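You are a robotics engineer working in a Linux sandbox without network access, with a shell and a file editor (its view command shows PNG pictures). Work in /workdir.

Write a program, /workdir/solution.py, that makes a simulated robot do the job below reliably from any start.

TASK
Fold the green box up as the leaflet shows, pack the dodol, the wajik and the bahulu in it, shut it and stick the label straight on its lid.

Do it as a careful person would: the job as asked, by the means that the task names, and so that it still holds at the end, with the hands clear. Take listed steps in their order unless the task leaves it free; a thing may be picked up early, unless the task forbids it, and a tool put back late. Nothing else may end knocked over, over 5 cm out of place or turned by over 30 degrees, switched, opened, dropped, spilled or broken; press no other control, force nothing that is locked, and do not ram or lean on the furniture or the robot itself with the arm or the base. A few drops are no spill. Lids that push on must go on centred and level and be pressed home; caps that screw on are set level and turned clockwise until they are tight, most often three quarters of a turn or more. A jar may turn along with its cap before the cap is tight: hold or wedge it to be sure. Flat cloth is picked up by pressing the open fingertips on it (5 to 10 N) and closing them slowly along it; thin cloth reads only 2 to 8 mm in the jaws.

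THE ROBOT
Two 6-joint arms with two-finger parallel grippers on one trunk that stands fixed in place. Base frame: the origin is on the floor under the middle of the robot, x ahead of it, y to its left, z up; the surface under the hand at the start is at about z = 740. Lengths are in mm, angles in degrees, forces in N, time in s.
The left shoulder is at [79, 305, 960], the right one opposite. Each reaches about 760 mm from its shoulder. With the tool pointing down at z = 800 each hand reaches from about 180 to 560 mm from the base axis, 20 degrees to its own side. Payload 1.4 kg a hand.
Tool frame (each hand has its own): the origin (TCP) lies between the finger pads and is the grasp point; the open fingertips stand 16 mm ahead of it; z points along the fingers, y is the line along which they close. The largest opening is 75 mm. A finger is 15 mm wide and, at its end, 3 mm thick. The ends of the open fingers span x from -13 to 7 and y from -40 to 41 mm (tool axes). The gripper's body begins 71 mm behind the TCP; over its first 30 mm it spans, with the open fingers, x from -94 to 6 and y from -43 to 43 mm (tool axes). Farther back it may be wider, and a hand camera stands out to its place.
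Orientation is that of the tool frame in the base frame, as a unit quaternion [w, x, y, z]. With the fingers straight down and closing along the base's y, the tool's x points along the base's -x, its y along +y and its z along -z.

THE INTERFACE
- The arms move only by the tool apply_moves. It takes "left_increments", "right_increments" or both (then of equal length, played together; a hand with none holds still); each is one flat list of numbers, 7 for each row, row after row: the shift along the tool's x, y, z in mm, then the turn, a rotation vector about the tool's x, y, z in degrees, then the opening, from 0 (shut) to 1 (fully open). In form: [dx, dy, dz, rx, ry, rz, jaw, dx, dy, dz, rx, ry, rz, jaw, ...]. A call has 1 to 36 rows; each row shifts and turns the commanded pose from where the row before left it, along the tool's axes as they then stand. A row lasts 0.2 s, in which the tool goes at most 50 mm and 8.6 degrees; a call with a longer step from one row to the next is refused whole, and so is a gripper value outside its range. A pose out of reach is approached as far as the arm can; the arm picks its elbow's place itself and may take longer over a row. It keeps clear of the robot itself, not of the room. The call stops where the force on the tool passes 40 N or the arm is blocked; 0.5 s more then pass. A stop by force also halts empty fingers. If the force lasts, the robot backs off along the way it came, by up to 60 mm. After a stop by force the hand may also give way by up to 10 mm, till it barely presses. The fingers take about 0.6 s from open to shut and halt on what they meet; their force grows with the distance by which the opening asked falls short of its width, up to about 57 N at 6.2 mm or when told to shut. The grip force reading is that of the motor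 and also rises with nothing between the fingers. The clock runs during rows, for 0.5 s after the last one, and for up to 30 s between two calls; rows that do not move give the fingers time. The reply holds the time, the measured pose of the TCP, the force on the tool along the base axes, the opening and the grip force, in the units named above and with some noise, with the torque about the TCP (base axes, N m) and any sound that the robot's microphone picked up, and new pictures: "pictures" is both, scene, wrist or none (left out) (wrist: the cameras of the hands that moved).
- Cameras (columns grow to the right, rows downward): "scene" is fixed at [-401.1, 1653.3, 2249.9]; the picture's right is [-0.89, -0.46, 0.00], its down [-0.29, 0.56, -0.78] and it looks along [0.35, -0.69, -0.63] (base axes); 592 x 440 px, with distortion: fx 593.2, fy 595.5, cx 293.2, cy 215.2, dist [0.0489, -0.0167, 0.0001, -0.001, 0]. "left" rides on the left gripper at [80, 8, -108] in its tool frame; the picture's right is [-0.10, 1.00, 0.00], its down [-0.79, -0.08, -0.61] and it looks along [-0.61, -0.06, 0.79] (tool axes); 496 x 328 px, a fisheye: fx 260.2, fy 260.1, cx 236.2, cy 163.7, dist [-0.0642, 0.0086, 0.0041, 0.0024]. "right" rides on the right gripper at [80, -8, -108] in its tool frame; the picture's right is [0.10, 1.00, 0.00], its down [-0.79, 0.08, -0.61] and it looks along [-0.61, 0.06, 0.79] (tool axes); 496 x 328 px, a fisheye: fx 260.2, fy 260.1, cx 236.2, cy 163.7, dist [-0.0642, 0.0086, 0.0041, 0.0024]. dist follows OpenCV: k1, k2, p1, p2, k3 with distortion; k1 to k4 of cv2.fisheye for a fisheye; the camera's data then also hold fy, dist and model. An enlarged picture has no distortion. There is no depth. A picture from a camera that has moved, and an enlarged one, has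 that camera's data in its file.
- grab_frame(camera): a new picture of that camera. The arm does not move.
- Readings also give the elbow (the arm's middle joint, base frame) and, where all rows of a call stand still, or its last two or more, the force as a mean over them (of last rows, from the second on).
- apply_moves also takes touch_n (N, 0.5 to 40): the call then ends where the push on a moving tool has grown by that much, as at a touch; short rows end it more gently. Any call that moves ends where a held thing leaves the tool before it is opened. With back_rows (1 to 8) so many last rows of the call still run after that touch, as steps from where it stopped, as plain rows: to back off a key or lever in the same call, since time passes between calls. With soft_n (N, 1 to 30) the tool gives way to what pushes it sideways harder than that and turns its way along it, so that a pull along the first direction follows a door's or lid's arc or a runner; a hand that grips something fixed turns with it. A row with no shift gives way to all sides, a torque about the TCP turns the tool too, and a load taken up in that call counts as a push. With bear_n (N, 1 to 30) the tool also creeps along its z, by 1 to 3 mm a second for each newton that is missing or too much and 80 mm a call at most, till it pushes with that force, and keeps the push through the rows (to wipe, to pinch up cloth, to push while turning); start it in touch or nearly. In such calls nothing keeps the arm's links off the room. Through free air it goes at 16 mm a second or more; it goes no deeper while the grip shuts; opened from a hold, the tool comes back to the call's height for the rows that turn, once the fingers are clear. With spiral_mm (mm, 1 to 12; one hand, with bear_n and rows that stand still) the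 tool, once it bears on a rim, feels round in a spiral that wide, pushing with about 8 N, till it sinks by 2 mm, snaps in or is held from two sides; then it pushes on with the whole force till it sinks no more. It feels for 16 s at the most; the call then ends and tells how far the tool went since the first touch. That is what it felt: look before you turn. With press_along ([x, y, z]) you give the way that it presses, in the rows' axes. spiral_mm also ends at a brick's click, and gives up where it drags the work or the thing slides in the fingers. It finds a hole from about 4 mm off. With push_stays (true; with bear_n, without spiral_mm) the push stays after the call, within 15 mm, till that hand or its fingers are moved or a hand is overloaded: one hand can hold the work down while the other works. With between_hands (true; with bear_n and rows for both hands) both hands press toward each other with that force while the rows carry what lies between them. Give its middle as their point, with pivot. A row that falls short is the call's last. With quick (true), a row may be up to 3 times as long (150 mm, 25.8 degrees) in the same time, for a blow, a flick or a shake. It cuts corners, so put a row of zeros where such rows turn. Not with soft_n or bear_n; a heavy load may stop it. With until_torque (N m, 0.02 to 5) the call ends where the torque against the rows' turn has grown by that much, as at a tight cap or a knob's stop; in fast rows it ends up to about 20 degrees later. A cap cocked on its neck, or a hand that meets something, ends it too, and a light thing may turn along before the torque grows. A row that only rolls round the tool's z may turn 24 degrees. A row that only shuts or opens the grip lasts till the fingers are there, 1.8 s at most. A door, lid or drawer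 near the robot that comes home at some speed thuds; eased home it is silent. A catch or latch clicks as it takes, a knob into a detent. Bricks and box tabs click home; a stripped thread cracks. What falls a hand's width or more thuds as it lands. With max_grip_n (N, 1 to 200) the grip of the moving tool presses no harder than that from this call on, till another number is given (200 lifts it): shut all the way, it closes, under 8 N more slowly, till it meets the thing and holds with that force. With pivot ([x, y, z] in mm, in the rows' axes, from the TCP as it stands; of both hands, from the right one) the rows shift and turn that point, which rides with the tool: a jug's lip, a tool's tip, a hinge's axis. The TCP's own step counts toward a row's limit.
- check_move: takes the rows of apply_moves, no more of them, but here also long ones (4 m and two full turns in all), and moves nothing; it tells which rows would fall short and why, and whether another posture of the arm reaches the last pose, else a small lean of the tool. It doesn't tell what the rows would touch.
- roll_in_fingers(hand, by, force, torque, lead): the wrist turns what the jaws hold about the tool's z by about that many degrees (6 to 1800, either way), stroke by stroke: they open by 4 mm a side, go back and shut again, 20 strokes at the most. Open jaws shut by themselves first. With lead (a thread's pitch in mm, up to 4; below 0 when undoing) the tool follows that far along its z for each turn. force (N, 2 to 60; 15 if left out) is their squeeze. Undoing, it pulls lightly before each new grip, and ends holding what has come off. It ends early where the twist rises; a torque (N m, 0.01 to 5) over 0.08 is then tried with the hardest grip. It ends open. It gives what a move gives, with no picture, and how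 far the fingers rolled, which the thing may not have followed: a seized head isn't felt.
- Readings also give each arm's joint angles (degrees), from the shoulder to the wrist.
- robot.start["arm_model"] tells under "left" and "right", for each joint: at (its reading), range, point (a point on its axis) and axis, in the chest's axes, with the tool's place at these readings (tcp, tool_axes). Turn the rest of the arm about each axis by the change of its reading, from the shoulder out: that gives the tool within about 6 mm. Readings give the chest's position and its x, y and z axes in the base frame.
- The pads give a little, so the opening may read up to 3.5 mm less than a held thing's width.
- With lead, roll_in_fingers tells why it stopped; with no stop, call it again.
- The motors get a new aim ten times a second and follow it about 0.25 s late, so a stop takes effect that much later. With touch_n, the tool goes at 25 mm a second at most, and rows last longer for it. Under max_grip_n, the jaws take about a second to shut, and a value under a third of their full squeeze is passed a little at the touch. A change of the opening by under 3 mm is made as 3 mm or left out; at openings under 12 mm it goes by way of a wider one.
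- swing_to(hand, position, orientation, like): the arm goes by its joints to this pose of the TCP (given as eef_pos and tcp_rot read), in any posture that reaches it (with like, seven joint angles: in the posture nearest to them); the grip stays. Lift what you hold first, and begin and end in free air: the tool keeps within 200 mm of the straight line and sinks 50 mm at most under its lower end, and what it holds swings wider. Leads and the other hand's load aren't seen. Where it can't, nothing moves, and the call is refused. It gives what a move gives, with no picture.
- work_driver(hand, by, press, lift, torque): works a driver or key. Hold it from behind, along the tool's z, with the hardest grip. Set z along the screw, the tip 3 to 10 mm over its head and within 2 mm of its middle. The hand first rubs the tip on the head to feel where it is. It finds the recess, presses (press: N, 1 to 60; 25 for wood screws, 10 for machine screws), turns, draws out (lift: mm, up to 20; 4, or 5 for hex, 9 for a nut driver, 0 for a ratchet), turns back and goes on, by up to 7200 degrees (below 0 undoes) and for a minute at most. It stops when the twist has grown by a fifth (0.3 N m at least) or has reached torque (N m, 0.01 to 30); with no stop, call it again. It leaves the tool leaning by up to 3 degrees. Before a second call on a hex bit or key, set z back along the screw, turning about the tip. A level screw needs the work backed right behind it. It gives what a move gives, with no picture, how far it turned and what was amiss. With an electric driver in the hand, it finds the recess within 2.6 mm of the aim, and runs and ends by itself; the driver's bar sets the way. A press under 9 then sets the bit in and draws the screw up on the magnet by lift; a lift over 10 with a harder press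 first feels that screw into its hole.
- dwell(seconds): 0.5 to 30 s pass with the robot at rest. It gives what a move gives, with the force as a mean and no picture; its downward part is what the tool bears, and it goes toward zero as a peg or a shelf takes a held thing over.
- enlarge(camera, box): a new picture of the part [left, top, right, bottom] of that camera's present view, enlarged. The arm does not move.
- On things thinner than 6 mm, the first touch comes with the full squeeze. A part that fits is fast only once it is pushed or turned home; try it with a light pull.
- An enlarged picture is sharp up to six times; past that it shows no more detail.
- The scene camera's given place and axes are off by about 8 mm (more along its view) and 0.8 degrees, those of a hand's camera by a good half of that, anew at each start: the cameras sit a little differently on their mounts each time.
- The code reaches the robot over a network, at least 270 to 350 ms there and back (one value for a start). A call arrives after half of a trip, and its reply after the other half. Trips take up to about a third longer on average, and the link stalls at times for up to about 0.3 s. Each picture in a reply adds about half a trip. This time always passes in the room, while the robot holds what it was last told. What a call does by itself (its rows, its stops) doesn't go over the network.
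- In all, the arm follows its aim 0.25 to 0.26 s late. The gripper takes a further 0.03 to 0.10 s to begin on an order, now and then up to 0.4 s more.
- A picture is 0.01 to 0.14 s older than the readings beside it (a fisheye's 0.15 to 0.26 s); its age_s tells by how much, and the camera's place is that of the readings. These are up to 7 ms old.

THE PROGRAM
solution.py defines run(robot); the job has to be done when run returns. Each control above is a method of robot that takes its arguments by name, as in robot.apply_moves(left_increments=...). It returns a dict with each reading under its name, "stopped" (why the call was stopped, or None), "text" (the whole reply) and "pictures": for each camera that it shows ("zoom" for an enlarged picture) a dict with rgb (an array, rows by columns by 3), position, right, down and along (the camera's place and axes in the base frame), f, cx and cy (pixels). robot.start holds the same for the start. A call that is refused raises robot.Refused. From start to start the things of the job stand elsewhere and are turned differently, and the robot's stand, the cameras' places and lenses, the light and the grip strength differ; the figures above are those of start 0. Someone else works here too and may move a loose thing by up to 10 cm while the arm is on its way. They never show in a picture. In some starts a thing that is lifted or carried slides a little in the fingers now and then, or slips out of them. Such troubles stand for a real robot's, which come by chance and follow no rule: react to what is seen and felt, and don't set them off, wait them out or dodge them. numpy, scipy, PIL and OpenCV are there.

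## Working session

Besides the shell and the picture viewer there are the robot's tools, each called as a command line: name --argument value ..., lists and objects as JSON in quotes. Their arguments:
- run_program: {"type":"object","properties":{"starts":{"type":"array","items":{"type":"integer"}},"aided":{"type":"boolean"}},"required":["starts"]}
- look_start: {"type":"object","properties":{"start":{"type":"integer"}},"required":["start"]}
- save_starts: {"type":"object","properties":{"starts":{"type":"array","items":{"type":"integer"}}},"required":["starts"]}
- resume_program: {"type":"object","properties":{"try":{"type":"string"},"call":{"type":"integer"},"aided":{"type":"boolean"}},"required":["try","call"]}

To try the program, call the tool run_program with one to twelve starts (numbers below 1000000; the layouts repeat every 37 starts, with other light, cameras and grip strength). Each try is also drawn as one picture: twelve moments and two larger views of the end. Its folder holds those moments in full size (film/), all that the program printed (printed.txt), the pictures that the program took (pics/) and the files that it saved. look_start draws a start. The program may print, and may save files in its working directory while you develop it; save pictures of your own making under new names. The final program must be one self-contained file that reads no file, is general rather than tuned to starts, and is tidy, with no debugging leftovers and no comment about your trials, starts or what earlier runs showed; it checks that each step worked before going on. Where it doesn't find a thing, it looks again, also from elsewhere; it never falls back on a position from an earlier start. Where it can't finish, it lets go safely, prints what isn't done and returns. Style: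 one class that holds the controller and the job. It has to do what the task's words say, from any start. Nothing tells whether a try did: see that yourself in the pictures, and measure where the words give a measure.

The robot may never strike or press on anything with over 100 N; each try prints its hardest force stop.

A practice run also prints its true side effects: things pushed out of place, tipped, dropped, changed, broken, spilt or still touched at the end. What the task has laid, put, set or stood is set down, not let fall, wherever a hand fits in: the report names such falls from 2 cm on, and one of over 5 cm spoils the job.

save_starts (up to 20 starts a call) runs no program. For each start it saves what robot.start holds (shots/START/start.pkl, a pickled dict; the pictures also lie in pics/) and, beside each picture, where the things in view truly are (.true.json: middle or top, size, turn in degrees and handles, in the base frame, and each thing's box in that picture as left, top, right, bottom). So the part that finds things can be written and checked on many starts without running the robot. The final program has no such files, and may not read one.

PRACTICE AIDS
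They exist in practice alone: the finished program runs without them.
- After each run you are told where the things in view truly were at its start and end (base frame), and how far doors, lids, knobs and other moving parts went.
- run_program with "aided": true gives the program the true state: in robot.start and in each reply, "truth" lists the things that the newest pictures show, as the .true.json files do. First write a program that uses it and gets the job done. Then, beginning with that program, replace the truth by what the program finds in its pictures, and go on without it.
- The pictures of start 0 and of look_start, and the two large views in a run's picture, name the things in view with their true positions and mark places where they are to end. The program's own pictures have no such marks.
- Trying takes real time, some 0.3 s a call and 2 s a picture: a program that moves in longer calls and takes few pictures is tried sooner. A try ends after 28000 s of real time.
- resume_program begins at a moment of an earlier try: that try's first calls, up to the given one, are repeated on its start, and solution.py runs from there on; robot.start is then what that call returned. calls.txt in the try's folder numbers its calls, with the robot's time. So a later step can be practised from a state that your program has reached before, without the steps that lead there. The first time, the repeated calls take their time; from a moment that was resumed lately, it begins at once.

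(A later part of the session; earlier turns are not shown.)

```bash
cd /workdir && cat src/00_head.py src/01_const.py src/10_arm.py
```

```text
"""Folds the gift box, packs the three sweets, shuts the lid and sticks the label on it.

Lengths are in mm, angles in degrees, forces in N. The box frame lies on the table under the
middle of the box's floor: x along the long side, y toward the lid, z up.
"""
from types import SimpleNamespace

import cv2
import numpy as np
from scipy.ndimage import map_coordinates
from scipy.spatial.transform import Rotation

HANDS = ("left", "right")
OTHER = {"left": "right", "right": "left"}
SIDE = {"left": 1, "right": -1}
X, Y, Z = np.eye(3)
TABLE = 740.0
TIP = 16.0
OPEN = 75.0


def sin(a):
    return np.sin(np.radians(a))


def cos(a):
    return np.cos(np.radians(a))


def wrap(a):
    return (a + 180) % 360 - 180


def norm(v):
    return np.linalg.norm(v, axis=-1)


def unit(v):
    v = np.asarray(v, float)
    return v / np.maximum(norm(v), 1e-9)[..., None]


def dot(a, b):
    return (a * b).sum(-1)


def pose(turn=np.eye(3), place=(0, 0, 0)):
    turn, place = np.asarray(turn, float), np.asarray(place, float)
    m = np.zeros(np.broadcast_shapes(turn.shape[:-2], place.shape[:-1]) + (4, 4))
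    m[..., :3, :3], m[..., :3, 3], m[..., 3, 3] = turn, place, 1
    return m


def shift(*v):
    return pose(place=v[0] if len(v) == 1 else v)


def spin(axis, angle):
    """Rotation matrices about an axis, or about rotation vectors if the angle is 1."""
    return Rotation.from_rotvec(np.asarray(angle, float)[..., None] * axis, degrees=True).as_matrix()


def swing(point, axis, angle):
    """The motion that turns about a line."""
    turn = spin(np.asarray(axis, float), angle)
    return pose(turn, point - turn @ point)


def inv(m):
    turn = np.swapaxes(m[..., :3, :3], -1, -2)
    return pose(turn, -(turn @ m[..., :3, 3:])[..., 0])


def carry(m, points):
    return np.asarray(points, float) @ np.swapaxes(m[..., :3, :3], -1, -2) + (
        m[..., None, :3, 3] if np.ndim(points) > 1 else m[..., :3, 3])


def motion(v):
    """A pose from six numbers: rotation vector, shift."""
    return pose(spin(v[..., :3], 1.0), v[..., 3:6])


def six(m):
    return np.concatenate([Rotation.from_matrix(m[..., :3, :3]).as_rotvec(degrees=True), m[..., :3, 3]], -1)


def planar(x, y, yaw, z=TABLE):
    return pose(spin(Z, yaw), np.stack(np.broadcast_arrays(x, y, z), -1))


def heading(m):
    return np.degrees(np.arctan2(m[..., 1, 0], m[..., 0, 0]))


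def project(camera, points):
    """Pixels of points that are given in the camera's own frame."""
    off = np.hypot(points[..., 0], points[..., 1]) + 1e-9
    k = camera.get("dist")
    if camera.get("model") == "fisheye":
        t = np.arctan2(off, points[..., 2])
        s = t * t
        scale = t * (1 + s * (k[0] + s * (k[1] + s * (k[2] + s * k[3])))) / off
    else:
        scale = 1 / np.maximum(points[..., 2], 1e-3)
        if k is not None:
            s = np.minimum((off * scale) ** 2, 2)
            scale = scale * (1 + s * (k[0] + s * (k[1] + s * k[4])))
    return points[..., :2] * scale[..., None] * (camera["f"], camera.get("fy", camera["f"])) + (
        camera["cx"], camera["cy"])


def camera_pose(camera):
    axes = np.c_[camera["right"], camera["down"], camera["along"]]
    return pose(Rotation.from_matrix(axes).as_matrix(), camera["position"])


def sample(image, pixels, outside=np.nan):
    return map_coordinates(image, [pixels[..., 1], pixels[..., 0]], order=1, cval=outside)


def dotted(line, gap):
    """Points spread along a polyline, and the line's direction at each."""
    points, ways = [], []
    for a, b in zip(line[:-1], line[1:]):
        n = int(norm(b - a) / gap + 0.3)
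        points += [a + (b - a) * (k + 0.5) / n for k in range(n)]
        ways += [unit(b - a)] * n
    return np.reshape(points, (-1, line.shape[1])), np.reshape(ways, (-1, line.shape[1]))


def peak(score, offsets, reach):
    """For each row, the place and height of the best peak, nearer ones preferred."""
    score = np.nan_to_num(score)
    inner = score[:, 1:-1]
    is_peak = (inner >= score[:, :-2]) & (inner > score[:, 2:])
    best = (inner * is_peak * np.exp(-0.5 * (offsets[1:-1] / reach) ** 2)).argmax(1) + 1
    row = np.arange(len(best))
    a, b, c = score[row, best - 1], score[row, best], score[row, best + 1]
    fine = 0.5 * (a - c) / np.minimum(a - 2 * b + c, -1e-9)
    return offsets[best] + (offsets[1] - offsets[0]) * np.clip(fine, -1, 1), b * is_peak[row, best - 1]


# The blank, lying flat. Each panel: its parent, the way in which it extends from its crease,
# the crease's distance from the middle along that way, and its outline from crease end to crease end.
HALF_CARD = 1.5
FLOOR_X, FLOOR_Y, WALL = 98.3, 54.1, 63.1
EAR = [(95, 57), (143, 58), (147, 62), (147, 100), (122, 114), (95, 115.2)]
MIDDLE_PANELS = {
    "front": ("floor", -Y, 54.1, [(-97, -54.1), (-97, -117.3), (-11, -117.3), (-7.5, -109.5), (0, -106.5),
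                                  (7.5, -109.5), (11, -117.3), (97, -117.3), (97, -54.1)]),
    "back": ("floor", Y, 54.1, [(97, 54.1), (97, 117.2), (-97, 117.2), (-97, 54.1)]),
    "lid": ("back", Y, 117.2, [(88, 117.2), (88, 221.8), (-88, 221.8), (-88, 117.2)]),
    "tuck": ("lid", Y, 221.8, [(83.5, 221.8), (83.5, 262), (81, 271), (75, 277), (67, 280), (-67, 280),
                               (-75, 277), (-81, 271), (-83.5, 262), (-83.5, 221.8)]),
}
SIDE_PANELS = {
    "front ear": ("front", 95, [(x, -y) for x, y in EAR[::-1]]),
    "back ear": ("back", 95, EAR),
    "outer": ("floor", 98.3, [(98.3, -55.5), (161.3, -55.5), (161.3, 55.5), (98.3, 55.5)]),
    "top": ("outer", 161.3, [(161.3, -53.5), (168.1, -53.5), (168.1, 53.5), (161.3, 53.5)]),
    "inner": ("top", 168.1, [(168.1, -51.5), (232, -49), (232, 49), (168.1, 51.5)]),
    "wing": ("lid", 87, [(87, 118), (100, 123), (115, 132), (130, 146), (143.5, 165), (143.5, 197), (87, 216.8)]),
}
SLOT = [(89, 17), (89, 39.5), (94, 39.5), (94, 17), (89, 17)]

# The left gripper's outline as its camera sees it when it is open, from the fingertips.
GRIPPER_OUTLINE = [
    [(6.5, -62, -73.7), (7.4, -61.1, -70), (7.4, -55.1, -55.3), (7.1, -47.6, -36.7), (6.7, -44.4, -27.6),
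     (6, -40.2, 0), (6, -37.5, 0), (-7.3, -37.5, -0.3), (-37.1, -37.5, -42.8), (-48.4, -37.5, -59.5)],
    [(-36.4, 37.5, -46.3), (-8.8, 37.5, -2.1), (6, 37.5, 0), (6, 40.2, 0), (7.2, 44.4, -28.6),
     (7.6, 49.8, -42.7), (7.1, 59.8, -65.7), (6.4, 60.6, -79.3)],
    [(2.3, -17.9, -87.3), (2.3, -1, -87.3)],
    [(8.4, 3.1, -80.4), (8.5, 21, -80.4)],
]

# For each joint: how far its motor and its gear give (degrees per N m), and its dead band from friction.
SOFTNESS = 1 / np.radians([80, 80, 80, 10, 10, 10])
GIVE = np.array([0.1, 0.1, 0.1, 0.8, 0.8, 0.8])
DEAD_BAND = np.array([0.22, 0.9, 0.62, 0.63, 0.48, 0.5])
# What is learnt about an arm: joint offsets, pose of its base, pose of its camera, give under load.
ARM_MEAN = np.r_[np.zeros(18), 0, 0, -0.5, 1.1, 0.9, 0]
ARM_SPREAD = np.r_[np.full(6, 3.0), 1, 1, 1, 15, 15, 8, 0.4, 0.4, 0.4, 4, 4, 6, 0.01, 0.2, 0.3, 0.5, 0.5, 0.5]
LOOK_NOISE = np.r_[np.full(3, 0.15), np.full(3, 0.7)]
PLATE = (np.array([-150, -600, 801]), np.array([151, 600, 864]))


class Snag(Exception):
    """A step that did not go as planned."""


def to(goal=None, **more):
    """A waypoint: goal (pose of the fingertips), force, at (where it acts), jaw, step, rows."""
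    return dict(more, goal=goal)


def hand_pose(tip, along, x, at=(0, 0, 0)):
    """The pose with the fingers along a way, the camera toward x and the hand's point `at` on `tip`."""
    along = unit(along)
    x = unit(np.asarray(x, float) - along * dot(along, np.asarray(x, float)))
    return pose(np.c_[x, np.cross(along, x), along], tip) @ shift(-np.asarray(at, float))


def box_distance(points, low, high):
    gap = np.maximum(low - points, points - high)
    return norm(np.maximum(gap, 0)) + np.minimum(gap.max(-1), 0)


class Packer:
    """The controller of the two arms, and the job."""

    def __init__(self, robot):
        self.robot = robot
        self.reply = robot.start
        self.arms = {h: self.read_arm(h) for h in HANDS}
        self.build_blank()
        self.build_gripper()
        self.angles = dict.fromkeys(self.panels, 0.0)
        self.box_places = []
        self.touched = True
        self.looks = []
        self.obstacles = {}
        self.sweets = {}
        self.random = np.random.default_rng(0)
        for h in HANDS:
            self.resync(h)

    # ---------------------------------------------------------------- kinematics

    def read_arm(self, h):
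        model = self.robot.start["arm_model"][h]
        used = [0, 1, 3, 4, 5, 6]
        chest = np.array(self.robot.start["chest position"]).round(-1)
        a = SimpleNamespace(at=np.array(model["at"])[used], range=np.array(model["range"])[used],
                            points=np.array(model["point"])[used] + chest,
                            axes=unit(np.array(model["axis"])[used]))
        a.tool = pose(Rotation.from_matrix(np.transpose(model["tool_axes"])).as_matrix(),
                      model["tcp"] + chest) @ shift(0, 0, TIP)
        a.cross = np.cross(np.eye(3), a.axes[:, None])
        a.wrist = a.points[5] + a.axes[5] * dot(a.points[4] - a.points[5], a.axes[5])
        a.ahead = np.cross(a.axes[1], Z) * np.sign(dot(np.cross(a.axes[1], Z), a.points[1] - a.points[0]))
        a.mount = inv(self.read_pose(h)) @ camera_pose(self.robot.start["pictures"][h])
        a.learnt, a.mean, a.weight = ARM_MEAN.copy(), ARM_MEAN.copy(), np.diag(ARM_SPREAD ** -2.0)
        a.jaw = self.reply[h + "_grip_width"]
        return a

    def read_pose(self, h):
        w, x, y, z = self.reply[h + "_tcp_rot"]
        return pose(Rotation.from_quat([x, y, z, w]).as_matrix(), self.reply[h + "_eef_pos"]) @ shift(0, 0, TIP)

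    @staticmethod
    def chain(a, q):
        """Fingertip poses, joint points and joint axes for rows of joint angles."""
        turn, place = np.broadcast_to(np.eye(3), q.shape[:-1] + (3, 3)), np.zeros(3)
        s, c = sin(q - a.at)[..., None, None], cos(q - a.at)[..., None, None]
        points, axes = [], []
        for i, k in enumerate(a.cross):
            axes.append(turn @ a.axes[i])
            points.append(turn @ a.points[i] + place)
            turn = turn @ (np.eye(3) + s[..., i, :, :] * k + (1 - c[..., i, :, :]) * (k @ k))
            place = points[-1] - turn @ a.points[i]
        return pose(turn, place) @ a.tool, np.stack(points, -2), np.stack(axes, -2)

    def solve(self, a, goal):
        """Joint angles for fingertip poses, and how many degrees they stay within the arm's reach."""
        def signed(u, v, axis):
            return np.degrees(np.arctan2(dot(np.cross(u, v), axis), dot(u, v) - dot(u, axis) * dot(v, axis)))

        def flat(v, ahead=a.ahead):
            return dot(v, ahead) + 1j * v[..., 2]

        wrist = goal[..., :3, :3] @ carry(inv(a.tool), a.wrist) + goal[..., :3, 3]
        ahead = unit((wrist - a.points[0]) * (1, 1, 0))
        roll = goal[..., :3, :3] @ (a.tool[:3, :3].T @ a.axes[5])
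        pitch = np.angle(flat(roll, ahead) / flat(a.axes[5]))
        upper, fore = flat(a.points[2] - a.points[1]), flat(a.points[3] - a.points[2])
        reach = (flat(wrist - a.points[0], ahead) - flat(a.points[1] - a.points[0])
                 - flat(a.wrist - a.points[3]) * np.exp(1j * pitch))
        inner = (abs(reach) ** 2 - abs(upper) ** 2 - abs(fore) ** 2) / (2 * abs(upper * fore))
        elbow = -np.arccos(np.clip(inner, -1, 1)) - np.angle(fore / upper)
        shoulder = np.angle(reach / (upper + fore * np.exp(1j * elbow)))
        sense = a.axes[1:4] @ np.cross(a.ahead, Z)
        q = np.zeros(goal.shape[:-2] + (6,)) + a.at
        q[..., 0] += signed(a.ahead, ahead, a.axes[0])
        q[..., 1:4] += np.degrees(np.stack([shoulder, elbow, pitch - shoulder - elbow], -1)) * np.sign(sense)
        q[..., 3] = wrap(q[..., 3])
        axes = self.chain(a, q)[2]
        q[..., 4] += signed(axes[..., 5, :], roll, axes[..., 4, :])
        tool, _, axes = self.chain(a, q)
        q[..., 5] = wrap(q[..., 5] + signed(tool[..., :3, 0], goal[..., :3, 0], axes[..., 5, :]))
        spare = np.minimum(q - a.range[:, 0], a.range[:, 1] - q).min(-1)
        return q, np.minimum(np.minimum(spare, 162 - q[..., 2]), (0.95 - inner) * 200)

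    def torques(self, a, q, force=None, at=None):
        """Joint torques (N m): of the arm's own weight, or of a force at a point of the hand."""
        tool, points, axes = self.chain(a, q)
        if force is not None:
            point = (tool[..., :3, :3] @ at[..., None])[..., 0] + tool[..., :3, 3]
            return dot(np.cross(point[..., None, :] - points, force[..., None, :]), axes) / 1000
        masses = ((1.2, points[..., 1:3, :].mean(-2), 1), (1.0, points[..., 2:4, :].mean(-2), 2),
                  (0.4, points[..., 4, :], 3), (1.0, carry(tool, (-40, 0, -126)), 5))
        return sum(dot(np.cross(centre[..., None, :] - points, -9.81 * mass * Z), axes) * (np.arange(6) <= link)
                   for mass, centre, link in masses) / 1000

    @staticmethod
    def base(a, learnt):
        return shift(a.points[0]) @ motion(learnt[6:12]) @ shift(-a.points[0])

    def true_pose(self, a, q, learnt):
        """Where the fingertips truly are when the motors of the unloaded arm read q."""
        return self.base(a, learnt) @ self.chain(a, q + learnt[:6] + learnt[18:] * self.torques(a, q))[0]

    def motor_angles(self, h, goal):
        """The readings at which the fingertips truly are at these poses, and the reach to spare."""
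        a = self.arms[h]
        true, spare = self.solve(a, inv(self.base(a, a.learnt)) @ goal)
        q = true - a.learnt[:6]
        q = q - a.learnt[18:] * self.torques(a, q)
        return q, np.minimum(spare, np.minimum(q - a.range[:, 0], a.range[:, 1] - q).min(-1))

    def joints(self, h):
        """The joint angles as read, less what the arm gives under the force that it exerts."""
        a = self.arms[h]
        q = self.solve(a, self.read_pose(h))[0]
        return q - GIVE * self.torques(a, q, a.force, a.contact)

    def where(self, h):
        """The true pose of the fingertips now."""
        return self.true_pose(self.arms[h], self.joints(h), self.arms[h].learnt)

    def width(self, h):
        return self.reply[h + "_grip_width"]

    # ---------------------------------------------------------------- moving

    def resync(self, h):
        """Takes the hand's present pose for what it was last told."""
        a = self.arms[h]
        a.force, a.contact, a.sense = np.zeros(3), np.zeros(3), np.zeros(6)
        a.told, a.q, a.goal = self.read_pose(h), self.joints(h), self.where(h)

    def expand(self, h, ways, step):
        """Rows (pose, force, contact point, jaw) that lead the hand through the waypoints."""
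        a = self.arms[h]
        goal, force, contact, jaw, rows = a.goal, a.force, a.contact, a.jaw, []
        for way in ways if isinstance(ways, list) else [ways]:
            way = way if isinstance(way, dict) else to(way)
            end = goal if way["goal"] is None else way["goal"]
            end_force, end_contact = (np.asarray(way.get(k, v), float) for k, v in (("force", force), ("at", contact)))
            jaw, turn = way.get("jaw", jaw), six(inv(goal) @ end)[:3]
            line = end[:3, 3] - goal[:3, 3]
            n = max(way.get("rows", 1), int(np.ceil(max(norm(line) / way.get("step", step), norm(turn) / 7.5) - 1e-6)))
            for t in np.arange(1, n + 1) / n:
                rows.append((pose(goal[:3, :3] @ spin(turn, t), goal[:3, 3] + line * t),
                             force + (end_force - force) * t, contact + (end_contact - contact) * t, jaw))
            goal, force, contact = end, end_force, end_contact
        return rows

    def move(self, plans, step=30, **options):
        """Leads one hand or both through their waypoints, allowing for friction and for the soft joints."""
        plans = {h: self.expand(h, ways, step) for h, ways in plans.items()}
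        solved = {}
        for h, rows in plans.items():
            goals, forces, contacts, _ = map(np.array, zip(*rows))
            q, spare = self.motor_angles(h, goals)
            if spare.min() < -1.5:
                raise Snag(f"the {h} hand can't reach there")
            solved[h] = q, self.torques(self.arms[h], q, forces, contacts)
        orders = {}
        for h, (q, push) in solved.items():
            a, orders[h] = self.arms[h], []
            for angles, torque, row in zip(q, push, plans[h]):
                a.sense = np.clip(a.sense + (angles - a.q) / 0.25, -1, 1)
                a.q, (a.goal, a.force, a.contact, a.jaw) = angles, row
                orders[h].append((angles + DEAD_BAND * a.sense + torque * (SOFTNESS + GIVE), a.jaw))
        self.send(orders, **options)

    def settle(self, *hands, times=2, within=1.0):
        """Nudges the joints that friction has left off their aim."""
        for _ in range(times):
            orders = {}
            for h in hands:
                a = self.arms[h]
                if norm(a.goal[:3, 3] - self.where(h)[:3, 3]) < within:
                    continue
                off = a.q - self.joints(h)
                further = np.where(off * a.sense > 0, a.sense + off / DEAD_BAND, np.sign(off))
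                a.sense = np.where(abs(off) > (0.08, 0.08, 0.08, 0.2, 0.2, 0.3), further, a.sense)
                push = self.torques(a, a.q, a.force, a.contact)
                orders[h] = [(a.q + DEAD_BAND * a.sense + push * (SOFTNESS + GIVE), a.jaw)]
            if orders:
                self.send(orders)

    def send(self, orders, **options):
        """Turns rows of joint angles into the robot's steps and plays them."""
        count = max(map(len, orders.values()))
        poses, rows = {}, {h: [] for h in orders}
        for h in orders:
            a = self.arms[h]
            orders[h] += orders[h][-1:] * (count - len(orders[h]))
            q = np.clip([order[0] for order in orders[h]], a.range[:, 0] + 0.4, a.range[:, 1] - 0.4)
            poses[h] = np.concatenate([a.told[None], self.chain(a, q)[0]]) @ shift(0, 0, -TIP)
        steps = {h: six(inv(p[:-1]) @ p[1:]) for h, p in poses.items()}
        for i in range(count):
            n = 1 + int(max(max(norm(s[i, :3]) / 8.5, norm(s[i, 3:]) / 49) for s in steps.values()))
            for h in orders:
                parts = motion(steps[h][i] * np.arange(n + 1)[:, None] / n)
                rows[h] += [[*d[3:], *d[:3], orders[h][i][1] / OPEN] for d in six(inv(parts[:-1]) @ parts[1:])]
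        for h in orders:
            self.arms[h].told = poses[h][-1] @ shift(0, 0, TIP)
        for i in range(0, len(rows[h]), 36):
            self.reply = self.robot.apply_moves(
                **{h + "_increments": np.ravel(r[i:i + 36]).tolist() for h, r in rows.items()}, **options)
            fault = self.reply["stopped"] or next((k + str(v) for k, v in self.reply.items() if "out of reach" in k), None)
            if fault:
                for h in orders:
                    self.resync(h)
                raise Snag("the arm stopped: " + fault)

    def wait(self, seconds):
        self.reply = self.robot.dwell(seconds=seconds)

    # ---------------------------------------------------------------- clearance

    def build_gripper(self):
        """Balls (x, y, z, radius) that fill a finger and the rest of the hand."""
        finger = []
        for depth in (2, 7, 13, 20, 28, 37, 47, 58, 70):
            r = np.interp(depth, (0, 28, 66), (1.5, 3.6, 11.5))
            back = -6.5 - 0.85 * depth + r
            finger += [(x, r, -depth, r) for x in np.linspace(back, 6.5 - r, 2 + int((6 - back) / max(2 * r, 9)))]
        self.finger = np.array(finger)
        self.palm = np.array([(x, y, -95, 14) for x in (-80, -56, -32, -8) for y in (-30, -10, 10, 30)]
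                             + [(-44, 0, z, 31) for z in (-135, -160, -185)]
                             + [(x, 5, -141, 7) for x in (0, 20, 40, 60)] + [(86, 8, -134, 16)], float)

    def balls(self, h, q, jaw):
        """Centres (in the arm's own reckoning) and radii of the balls that fill an arm."""
        tool, points, axes = self.chain(self.arms[h], q)
        finger = self.finger + (0, jaw / 2, 0, 0)
        hand = np.vstack([finger, finger * (1, -1, 1, 1), self.palm * (1, SIDE[h], 1, 1)])
        wrist = carry(tool, (-44, 0, -182))
        out = unit(points[..., 4, :] - wrist)
        more = [(wrist + out * 45, 31), (wrist + out * 68, 29), (points[..., 3, :] + axes[..., 3, :] * 12, 35),
                (points[..., 3, :] - axes[..., 3, :] * 12, 35)]
        more += [(points[..., 3, :] + (points[..., 2, :] - points[..., 3, :]) * t, 32) for t in np.linspace(0.2, 1, 5)]
        return (np.concatenate([carry(tool, hand[:, :3]), np.stack([m[0] for m in more], -2)], -2),
                np.r_[hand[:, 3], [m[1] for m in more]])

    def true_balls(self, h, q, jaw):
        a = self.arms[h]
        centres, radii = self.balls(h, q + a.learnt[:6] + a.learnt[18:] * self.torques(a, q), jaw)
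        return carry(self.base(a, a.learnt), centres), radii

    def solids(self, place=None, angles=None, but=()):
        """The panels of the box as slabs (pose, low corner, high corner)."""
        place = self.box if place is None else place
        return [(place @ fold, np.r_[panel.outline.min(0), 0], np.r_[panel.outline.max(0), 2 * HALF_CARD])
                for (name, panel), fold in zip(self.panels.items(), self.folded(angles).values()) if name not in but]

    def room(self, h, q, jaw, other=None, solids=()):
        """For rows of joint angles: what is left to spare of the gaps to the robot and to what stands about."""
        centres, radii = self.balls(h, q, jaw)
        gaps = [(box_distance(centres, *PLATE) - radii).min(-1) - 24]
        if other is not None:
            others, other_radii = self.balls(OTHER[h], *other)
            some = np.r_[0:len(radii) - 33:3, len(radii) - 33:len(radii)]
            apart = norm(centres[..., some, None, :] - others[..., None, some, :]) - radii[some, None] - other_radii[some]
            gaps.append(apart.min((-1, -2)) - 26)
        centres, radii = self.true_balls(h, q, jaw)
        gaps.append((centres[..., 2] - radii)[..., 2 * len(self.finger):].min(-1) - TABLE - 6)
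        for place, low, high in [*self.obstacles.values(), *solids]:
            gaps.append((box_distance(carry(inv(place), centres), low, high) - radii).min(-1) - 6)
        return np.min(gaps, 0)

    def stance(self, h):
        return self.arms[h].q, self.arms[h].jaw

    def between(self, a, start, end, step=38):
        """Rows of joint angles that lead evenly from one posture to another."""
        poses = self.chain(a, np.linspace(start, end, 9))[0]
        steps = six(inv(poses[:-1]) @ poses[1:])
        count = int(8 * max(norm(steps[:, 3:]).max() / step, norm(steps[:, :3]).max() / 8)) + 1
        return np.linspace(start, end, count + 1)[1:]

    def route(self, h, goal, jaw):
        """Rows of joint angles that take a hand to a pose through free air, or None."""
        a, other = self.arms[h], self.stance(OTHER[h])
        solids = [*self.solids(), (shift(0, 0, TABLE), np.array([-2e3, -2e3, -99]), np.array([2e3, 2e3, 0]))]
        end = self.motor_angles(h, goal)[0]

        def room(q):
            return np.minimum(self.room(h, q, jaw, other, solids), self.room(h, q, a.jaw, other, solids))

        first, last = room(np.array([a.q, end]))
        lifts = [(0, 0), (0, 50), (50, 0), (50, 50), (50, 120), (120, 50), (120, 120), (200, 200)]
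        tries = [[shift(0, 0, up) @ p for p, up in zip((a.goal, goal), ups) if up] for ups in lifts]
        tries += [[a.goal @ shift(0, 0, -back), goal @ shift(0, 0, -back)] for back in (40, 90)]
        for _ in range(60):
            via = shift(self.random.normal(0, 70, 3) + (0, 40 * SIDE[h], 110))
            tries.append([shift(0, 0, 40) @ a.goal, via @ a.goal, via @ goal, shift(0, 0, 40) @ goal][self.random.integers(2):])
        for vias in tries:
            stops, spare = self.motor_angles(h, np.array([*vias, goal]))
            if spare[:-1].min(initial=9) < 0:
                continue
            path = np.vstack([self.between(a, p, q, 19) for p, q in zip([a.q, *stops], stops)])
            need = np.minimum(first + np.arange(len(path)) * 3, last + np.arange(len(path))[::-1] * 3) - 1
            if (room(path) >= np.minimum(need, 12)).all():
                return np.vstack([self.between(a, p, q) for p, q in zip([a.q, *stops], stops)])
        return None

    def travel(self, h, goal, jaw=None):
        a = self.arms[h]
        jaw = a.jaw if jaw is None else jaw
        path = self.route(h, goal, jaw)
        if path is None:
            raise Snag(f"the {h} hand has no free way")
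        orders = []
        for q in path:
            a.sense, a.q = np.clip(a.sense + (q - a.q) / 0.25, -1, 1), q
            orders.append((q + DEAD_BAND * a.sense, jaw))
        a.goal, a.jaw, a.force = goal, jaw, np.zeros(3)
        self.send({h: orders})

    def park(self, h):
        goal = hand_pose((230, 400 * SIDE[h], 960), -Z, (-1, -0.5 * SIDE[h], 0))
        if norm(self.arms[h].goal[:3, 3] - goal[:3, 3]) > 40:
            self.travel(h, goal)
```

```bash
cd /workdir && cat src/20_vision.py src/99_run.py
```

```text
    # ---------------------------------------------------------------- the box's shape

    def build_blank(self):
        """The panels, and points along their cut edges and creases."""
        table = dict(MIDDLE_PANELS)
        for h in HANDS:
            for name, (parent, crease, outline) in SIDE_PANELS.items():
                table[f"{h} {name}"] = (f"{h} {parent}" if parent in SIDE_PANELS else parent, -SIDE[h] * X, crease,
                                        (np.array(outline) * (-SIDE[h], 1))[::-SIDE[h]])
        floor = np.array([(-1, -1), (1, -1), (1, 1), (-1, 1)]) * (FLOOR_X, FLOOR_Y)
        self.panels = {"floor": SimpleNamespace(parent=None, outline=floor, line=["floor"])}
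        for name, (parent, way, crease, outline) in table.items():
            self.panels[name] = SimpleNamespace(
                parent=parent, way=way, hinge=way * crease + Z * HALF_CARD, axis=np.cross(way, Z),
                outline=np.array(outline, float), line=self.panels[parent].line + [name])
        names = list(self.panels)
        lines = [("floor", "floor", (np.array(SLOT) * (sx, sy))[::sx * sy]) for sx in (1, -1) for sy in (1, -1)]
        for name, panel in self.panels.items():
            hull = cv2.convexHull(panel.outline.astype(np.float32))[:, 0]
            panel.normals = unit(np.roll(hull, -1, 0) - hull) @ [[0, -1], [1, 0]]
            panel.limits = dot(panel.normals, hull)
            if panel.parent:
                lines += [(name, name, panel.outline[[-1, 0]]), (panel.parent, name, panel.outline[[0, -1]])]
            if panel.parent and name not in ("back", "lid"):
                lines.append((name, "floor", panel.outline))
        rows = []
        for name, crease, line in lines:
            points, ways = dotted(line, 5.0)
            for point, way in zip(points, ways):
                inside = [p for p in self.panels.values() if p.parent == name and crease == "floor"
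                          and abs(point @ p.way[:2] - p.hinge @ p.way) < 2.5]
                if not inside or name == "floor":
                    rows.append((*point, way[1], -way[0], names.index(name), names.index(crease)))
        rows = np.array(rows)
        self.edges = SimpleNamespace(points=np.c_[rows[:, :2], np.full(len(rows), HALF_CARD)],
                                     normals=np.c_[rows[:, 2:4], np.zeros(len(rows))],
                                     panel=rows[:, 4].astype(int), crease=rows[:, 5].astype(int))
        self.moved_by = np.array([[other in panel.line[1:] for other in names] for panel in self.panels.values()])

    def folded(self, angles=None):
        """Each panel's motion from the flat blank to its place at these crease angles."""
        angles = {**self.angles, **(angles or {})}
        poses = {"floor": np.eye(4)}
        for name, panel in list(self.panels.items())[1:]:
            poses[name] = poses[panel.parent] @ swing(panel.hinge, panel.axis, angles[name])
        return poses

    @property
    def box(self):
        return planar(*self.box_places[-1])

    def hidden(self, eye, points, poses, balls):
        """Which points (box frame) the box itself or an arm hides from the eye."""
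        rays = points - eye
        length = norm(rays)
        out = np.zeros(len(points), bool)
        for panel, place in zip(self.panels.values(), poses):
            start, ways = carry(inv(place), eye), rays @ place[:3, :3]
            t = (HALF_CARD - start[2]) / np.where(abs(ways[:, 2]) < 1e-6, 1e-6, ways[:, 2])
            hits = start[:2] + ways[:, :2] * t[:, None]
            out |= (t > 0) & ((1 - t) * length > 1.5) & (hits @ panel.normals.T < panel.limits + 0.5).all(1)
        centres, radii = balls[0] - eye, balls[1]
        far = norm(centres)
        along = (rays / length[:, None]) @ centres.T
        near = far ** 2 - along ** 2 < (radii + 1.5 + 0.02 * far) ** 2
        return out | (near & (along > 0) & (along < length[:, None] + radii) & (far > 40)).any(1)

    def edge_points(self, eye, angles):
        """The edges of the faces that are turned toward the eye, in the box frame."""
        poses = np.array(list(self.folded(angles).values()))
        e, own = self.edges, poses[self.edges.panel]
        middle = (own[:, :3, :3] @ e.points[..., None])[..., 0] + own[:, :3, 3]
        outward, up = (own[:, :3, :3] @ e.normals[..., None])[..., 0], own[:, :3, 2]
        facing = dot(unit(eye - middle), up)
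        fold = np.array([{**self.angles, **angles}[name] for name in self.panels])[e.crease]
        side = np.sign(facing)
        mitre = np.clip(-side * np.tan(np.radians(fold) / 2), -2, 0.6)
        points = middle + HALF_CARD * (up * side[:, None] + outward * mitre[:, None])
        usable = (abs(facing) > 0.15) & ((e.crease == 0) | (fold > 25))
        return points, outward, up, usable, poses

    # ---------------------------------------------------------------- seeing the box

    def shoot(self, h):
        """A picture of a hand's camera, with what the fitting needs."""
        self.reply = {**self.reply, **self.robot.grab_frame(camera=h)}
        return self.prepare(h, self.reply["pictures"][h])

    def prepare(self, h, camera):
        rgb = cv2.GaussianBlur(camera["rgb"].astype(np.float32), (0, 0), 0.6)
        return SimpleNamespace(hand=h, camera=camera, rgb=rgb, green=rgb[..., 1] - rgb[..., 0], light=rgb.mean(2),
                               q=self.joints(h), arms={k: (self.joints(k), self.width(k)) for k in HANDS})

    def eye(self, view, learnt=None):
        """The true pose of the camera that took a view."""
        a = self.arms[view.hand]
        learnt = a.learnt if learnt is None else learnt
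        return self.true_pose(a, view.q, learnt) @ a.mount @ motion(learnt[12:18])

    def arm_balls(self, view, frame):
        centres, radii = zip(*(self.true_balls(h, *view.arms[h]) for h in HANDS))
        return carry(frame, np.vstack(centres)), np.concatenate(radii)

    def find_edges(self, view, eye, angles, reach):
        """Looks across each visible edge of the model for the edge in the picture."""
        points, outward, up, usable, poses = self.edge_points(eye[:3, 3], angles)
        local = inv(eye)
        pixels = project(view.camera, carry(local, points))
        height, width = view.light.shape
        usable &= (abs(pixels - (width / 2, height / 2)) < (width / 2 - 4, height / 2 - 4)).all(1)
        usable &= unit(carry(local, points))[:, 2] > 0.55
        index = np.flatnonzero(usable)
        index = index[~self.hidden(eye[:3, 3], points[index], poses, self.arm_balls(view, eye @ inv(self.eye(view))))]
        points, outward, pixels = points[index], outward[index], pixels[index]
        across = unit(project(view.camera, carry(local, points + np.cross(up[index], outward))) - pixels)[:, ::-1] * (1, -1)
        across *= np.sign(dot(project(view.camera, carry(local, points + outward)) - pixels, across))[:, None]
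        offsets = np.arange(-reach - 3.5, reach + 3.6, 0.5)
        line = pixels[:, None] + across[:, None] * offsets[:, None]
        green, light = sample(view.green, line), sample(view.light, line)
        inside, beyond = green[:, :-10], green[:, 10:]
        is_green = inside > 0.17 * light[:, :-10] + 3
        colour = (green[:, 3:-7] - green[:, 7:-3]) / np.maximum(inside, 8)
        shade = abs(light[:, 3:-7] - light[:, 7:-3]) / (light[:, :-10] + light[:, 10:] + 10) * 2
        on_green = (beyond > 0.17 * light[:, 10:] + 3) & (np.minimum(green[:, 7:-3], green[:, 8:-2]) > 0.15 * light[:, 7:-3])
        found, strength = peak(is_green * np.where(on_green, np.minimum(shade * 1.5, shade * 0.3 + 0.2), colour),
                               offsets[5:-5], reach)
        return SimpleNamespace(index=index, points=points, across=across, target=pixels + across * found[:, None],
                               off=found, strength=strength, poses=poses)

    def fit_box(self, view, eye, spread, free, reaches):
        """Fits the camera's pose (box frame) and the free creases to a view.

        spread: how far box (x, y, yaw) and camera (turn, shift) may be off; free: the same for creases.
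        """
        names = list(self.panels)
        columns = [names.index(name) for name in free]
        prior = np.r_[spread[0], spread[0], spread[1], [spread[2]] * 3, [spread[3]] * 3, list(free.values())] ** -2.0
        x, start = np.zeros(len(prior)), eye

        def state():
            return (inv(planar(*x[:3], 0)) @ start @ motion(x[3:9]),
                    {name: self.angles[name] + d for name, d in zip(free, x[9:])})

        for reach in reaches:
            eye, angles = state()
            e = self.find_edges(view, eye, angles, reach)
            good = e.strength > 0.14
            index, points, across, off = e.index[good], e.points[good], e.across[good], e.off[good]
            local = carry(inv(eye), points)
            slope = np.stack([dot(project(view.camera, local + d * 0.1) - project(view.camera, local), across) * 10
                              for d in np.eye(3)], -1)
            in_box = slope @ eye[:3, :3].T
            parts = [in_box[:, :2], np.radians(np.cross(points, in_box)[:, 2:]),
                     -np.radians(np.cross(local, slope)), -slope]
            for name, column in zip(free, columns):
                panel, place = self.panels[name], e.poses[column]
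                parts.append((np.radians(np.cross(points - carry(place, panel.hinge), in_box) @ (place[:3, :3] @ panel.axis))
                              * self.moved_by[self.edges.panel[index], column])[:, None])
            jacobian, change = np.hstack(parts), np.zeros(len(x))
            trust = np.clip(e.strength[good] / 0.5, 0.25, 1) ** 2 * np.where(self.edges.crease[index] > 0, 0.3, 1)
            for scale in (reach, reach / 2, reach / 3, reach / 4, reach / 4):
                weight = trust / (1 + ((off - jacobian @ change) / scale) ** 2) ** 2 / max(1, reach / 2) ** 2
                normal, pull = jacobian.T @ (jacobian * weight[:, None]), jacobian.T @ (weight * off)
                change = np.linalg.solve(normal + np.diag(prior), pull - prior * x)
            x = x + change
        eye, angles = state()
        normal, pull = normal[3:, 3:], pull[3:] - normal[3:] @ change
        creases = np.linalg.inv(normal[6:, 6:] + np.diag(prior[9:]))
        hit = np.zeros(len(e.index), bool)
        hit[good] = abs(off - jacobian @ change) < 1.3
        doubt = np.diag(np.linalg.inv(jacobian.T @ (jacobian * weight[:, None]) + np.diag(prior))) ** 0.5
        return SimpleNamespace(
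            eye=eye, angles=angles, moved=x[:3], doubt=dict(zip(free, doubt[9:])), place_doubt=doubt[:3],
            hits=hit.sum(), share=hit.mean() if len(hit) else 0.0, edges=e, hit=hit,
            normal=normal[:6, :6] - normal[:6, 6:] @ creases @ normal[6:, :6],
            pull=pull[:6] - normal[:6, 6:] @ creases @ (pull[6:] - prior[9:] * x[9:]))

    # ---------------------------------------------------------------- learning the arms

    def fit_mount(self, view):
        """Finds how the camera sits on the open hand, from the fingers' outline."""
        h = view.hand
        a = self.arms[h]
        points, ways = (np.vstack(v) * (1, SIDE[h], 1) for v in zip(*(dotted(np.array(line, float), 2.5)
                                                                     for line in GRIPPER_OUTLINE)))
        image = view.rgb[..., 1]
        dark = np.median(image[-38:-13, 170:330])
        x, prior = np.zeros(6), ARM_SPREAD[12:18] ** -2.0

        def pixels(x, ahead=0.0):
            return project(view.camera, carry(inv(a.mount @ motion(x)), points + ways * ahead))

        for reach in (24, 18, 12, 8, 4, 2, 2):
            here = pixels(x)
            across = unit(pixels(x, 0.2) - here)[:, ::-1] * (SIDE[h], -SIDE[h])
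            offsets = np.arange(-reach - 4, reach + 4.1, 0.5)
            line = sample(image, here[:, None] + across[:, None] * offsets[:, None])
            off, strength = peak((line[:, 8:-4] - line[:, 4:-8]) * (line[:, :-12] < dark * 1.6)
                                 * (line[:, 12:] > 1.35 * line[:, :-12]), offsets[6:-6], reach)
            jacobian = np.stack([dot(pixels(x + d * 0.01) - here, across) * 100 for d in np.eye(6)], -1)
            change = np.zeros(6)
            for scale in (reach, reach / 2, reach / 4, reach / 4):
                weight = (strength > 12) / (1 + ((off - jacobian @ change) / scale) ** 2) ** 2 / max(1, reach / 2) ** 2
                normal = jacobian.T @ (jacobian * weight[:, None]) + np.diag(prior)
                change = np.linalg.solve(normal, jacobian.T @ (weight * off) - prior * x)
            x = x + change
        if (weight > 0.5).mean() < 0.55:
            return False
        a.mean[12:18] = a.learnt[12:18] = x
        a.weight[12:18, 12:18] = np.linalg.inv(np.linalg.inv(normal) + np.diag([0.05] * 3 + [0.3] * 3) ** 2)
        return True

    def look_errors(self, looks):
        """How far the model is off at some looks of one hand, its slopes, and the unknowns that these belong to."""
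        h, size = looks[0].hand, len(ARM_MEAN)
        many = SimpleNamespace(hand=h, **{k: np.array([getattr(look, k) for look in looks])
                                          for k in ("q", "eye", "place")})
        places = np.array(self.box_places)[many.place]

        def error(d):
            return six(inv(planar(*(places + d[size:]).T) @ many.eye) @ self.eye(many, self.arms[h].learnt + d[:size]))

        off = error(np.zeros(size + 3))
        slopes = np.stack([(error(d * 0.01) - off) * 100 for d in np.eye(size + 3)], -1)
        return off, slopes, [np.r_[np.arange(size) + HANDS.index(h) * size, 2 * size + 3 * k + np.arange(3)]
                             for k in many.place]

    def remember(self, view, fit):
        """Keeps what a fit tells about the camera's pose over the box, and learns from it."""
        soften = np.linalg.inv(np.eye(6) + fit.normal * LOOK_NOISE ** 2)
        look = SimpleNamespace(hand=view.hand, q=view.q, eye=fit.eye, place=len(self.box_places) - 1,
                               normal=soften @ fit.normal, pull=soften @ fit.pull)
        if self.looks and not self.touched:
            off, slope, index = (v[0] for v in self.look_errors([look]))
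            noise = np.linalg.inv(look.normal + 1e-4 * np.eye(6))
            off = off - noise @ look.pull
            self.touched = off @ np.linalg.solve(slope @ self.doubt[np.ix_(index, index)] @ slope.T + noise, off) > 60
        if self.touched:
            place = self.eye(view) @ inv(fit.eye)
            self.box_places.append(np.r_[place[:2, 3], heading(place)])
            look.place, self.touched = look.place + 1, False
        self.looks.append(look)
        self.adjust()

    def adjust(self, rounds=2):
        """Finds the arms' errors and the box's places that agree best with all the looks."""
        size = len(ARM_MEAN)
        for _ in range(rounds):
            normal = np.diag(np.r_[np.zeros(2 * size), np.full(3 * len(self.box_places), 1e-3)])
            pull = np.zeros(len(normal))
            for i, (h, a) in enumerate(self.arms.items()):
                own = np.arange(size) + i * size
                normal[np.ix_(own, own)] += a.weight
                pull[own] -= a.weight @ (a.learnt - a.mean)
                looks = [look for look in self.looks if look.hand == h]
                for look, off, slope, index in zip(looks, *self.look_errors(looks)) if looks else ():
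                    force = look.pull - look.normal @ off
                    look.misfit = force @ np.linalg.solve(look.normal + 1e-3 * np.eye(6), force)
                    trust = 1 / (1 + look.misfit / 40) if len(looks) > 4 else 1
                    normal[np.ix_(index, index)] += trust * slope.T @ look.normal @ slope
                    pull[index] += trust * slope.T @ force
            change = np.linalg.solve(normal, pull)
            for i, a in enumerate(self.arms.values()):
                a.learnt = a.learnt + change[i * size:(i + 1) * size]
            self.box_places = list(self.box_places + change[2 * size:].reshape(-1, 3))
        self.doubt = np.linalg.inv(normal)
        for a in self.arms.values():
            a.goal = self.true_pose(a, a.q, a.learnt)

    def look(self, h, free=None, view=None):
        """Looks at the box and updates its place and the angles of the free creases. Tells whether it was seen."""
        view, free = view or self.shoot(h), free or {}
        fits = []
        if self.box_places:
            eye = inv(self.box) @ self.eye(view)
            known = sum(look.hand == h for look in self.looks) > 4
            fits = [self.fit_box(view, eye, (3, 1, 0.5, 2), free, (6, 4, 3, 2, 2))] if known else []
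            if not fits or fits[0].share < 0.7:
                fits.append(self.fit_box(view, eye, (15, 4, 0.7, 3) if known else (20, 5, 4, 20), free,
                                         (20, 16, 12, 8, 5, 3, 2, 2)))
        if not any(fit.share > 0.6 for fit in fits):
            fits += [self.fit_box(view, inv(planar(*place)) @ self.eye(view), (25, 6, 4, 20), free,
                                  (20, 16, 12, 8, 5, 3, 2, 2)) for place in self.spot_blank(view)]
        fit = max(fits, key=lambda fit: fit.hits * fit.share, default=None)
        if fit is None or fit.hits < 60 or fit.share < 0.55:
            return None
        self.angles.update(fit.angles)
        self.remember(view, fit)
        return fit

    def calibrate(self, h, count):
        """Looks at the flat blank from postures that differ widely."""
        a, n = self.arms[h], 3000
        tips = np.c_[self.random.uniform(220, 470, n), self.box[1, 3] + self.random.uniform(-240, 240, n),
                     TABLE + self.random.uniform(95, 190, n)]
        goals = pose(spin(np.c_[self.random.uniform(-42, 42, (n, 2)), np.zeros(n)], 1.0)
                     @ spin(Z, self.random.uniform(-180, 180, n)) @ spin(Y, 180.0), tips)
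        q, spare = self.motor_angles(h, goals)
        goals, q = goals[spare > 8], q[spare > 8]
        local = carry(inv(goals @ a.mount) @ self.box, self.edges.points[::6])
        pixels = project(self.robot.start["pictures"][h], local)
        good = (((pixels > 10) & (pixels < (485, 230))).all(-1) & (local[..., 2] > 0)).mean(-1) > 0.55
        good[good] = self.room(h, q[good], OPEN, self.stance(OTHER[h])) > 25
        goals, q = goals[good], q[good] * (2, 2, 1.5, 1, 1, 0.5)
        chosen = [norm(q - q.mean(0)).argmax()]
        while len(chosen) < min(count, len(q)):
            chosen.append(norm(q[:, None] - q[chosen]).min(1).argmax())
        while chosen:
            nearest = min(chosen, key=lambda k: norm(q[k] - a.q * (2, 2, 1.5, 1, 1, 0.5)))
            chosen.remove(nearest)
            if self.route(h, goals[nearest], OPEN) is not None:
                self.travel(h, goals[nearest], OPEN)
                self.look(h)

    def top_view(self, view, cell=6.0, height=0.0):
        """The view laid onto the table: colours, where they count, and the cells' places."""
        grid = np.stack(np.meshgrid(np.arange(-120, 1000, cell), np.arange(-720, 720, cell), [TABLE + height],
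                                    indexing="ij"), -1)[:, :, 0]
        local = carry(inv(self.eye(view)), grid)
        pixels = project(view.camera, local).astype(np.float32)
        rgb = cv2.remap(view.rgb, pixels[..., 0], pixels[..., 1], cv2.INTER_LINEAR)
        seen = cv2.remap(self.free_pixels(view), pixels[..., 0], pixels[..., 1], cv2.INTER_NEAREST) > 0
        return rgb, seen & (unit(local)[..., 2] > 0.55), grid

    def free_pixels(self, view):
        """The part of a view that no arm covers."""
        free = np.ones(view.light.shape, np.uint8)
        centres, radii = self.arm_balls(view, inv(self.eye(view)))
        for centre, radius, pixel in zip(centres, radii, project(view.camera, centres)):
            if norm(centre) > 40 and centre[2] > 0:
                size = view.camera["f"] * np.arcsin(min(0.99, (radius + 3) / norm(centre))) + 3
                cv2.circle(free, tuple(pixel.astype(int)), int(size), 0, -1)
        return free

    def spot_blank(self, view):
        """Places (x, y, yaw) at which the flat blank fits the green of a view, the best first."""
        cell, half = 6.0, 54
        rgb, seen, grid = self.top_view(view, cell)
        red, green, blue = np.moveaxis(rgb, -1, 0)
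        is_green = (green > 1.25 * red + 4) & (green > 1.08 * blue + 3)
        evidence = (seen * np.where(is_green, 1.0, np.where(green > np.median(green[seen]) * 0.6, -1.0, -0.3))).astype(np.float32)
        found = []
        for yaw in range(-180, 180, 5):
            shape = np.zeros((2 * half + 1, 2 * half + 1), np.float32)
            for panel in self.panels.values():
                corners = panel.outline @ spin(Z, yaw)[:2, :2].T / cell + half
                cv2.fillPoly(shape, [(corners[:, ::-1] * 16).astype(np.int32)], 1, shift=4)
            scores = cv2.matchTemplate(evidence, shape, cv2.TM_CCORR)
            i, j = np.unravel_index(scores.argmax(), scores.shape)
            found.append((scores[i, j], *grid[i + half, j + half, :2], yaw))
        best = []
        for score, *place in sorted(found, reverse=True):
            if score > 300 and all(abs(wrap(place[2] - b[2])) > 20 for b in best):
                best.append(np.array(place))
        return best[:3]


def run(robot):
    Packer(robot).work()
```

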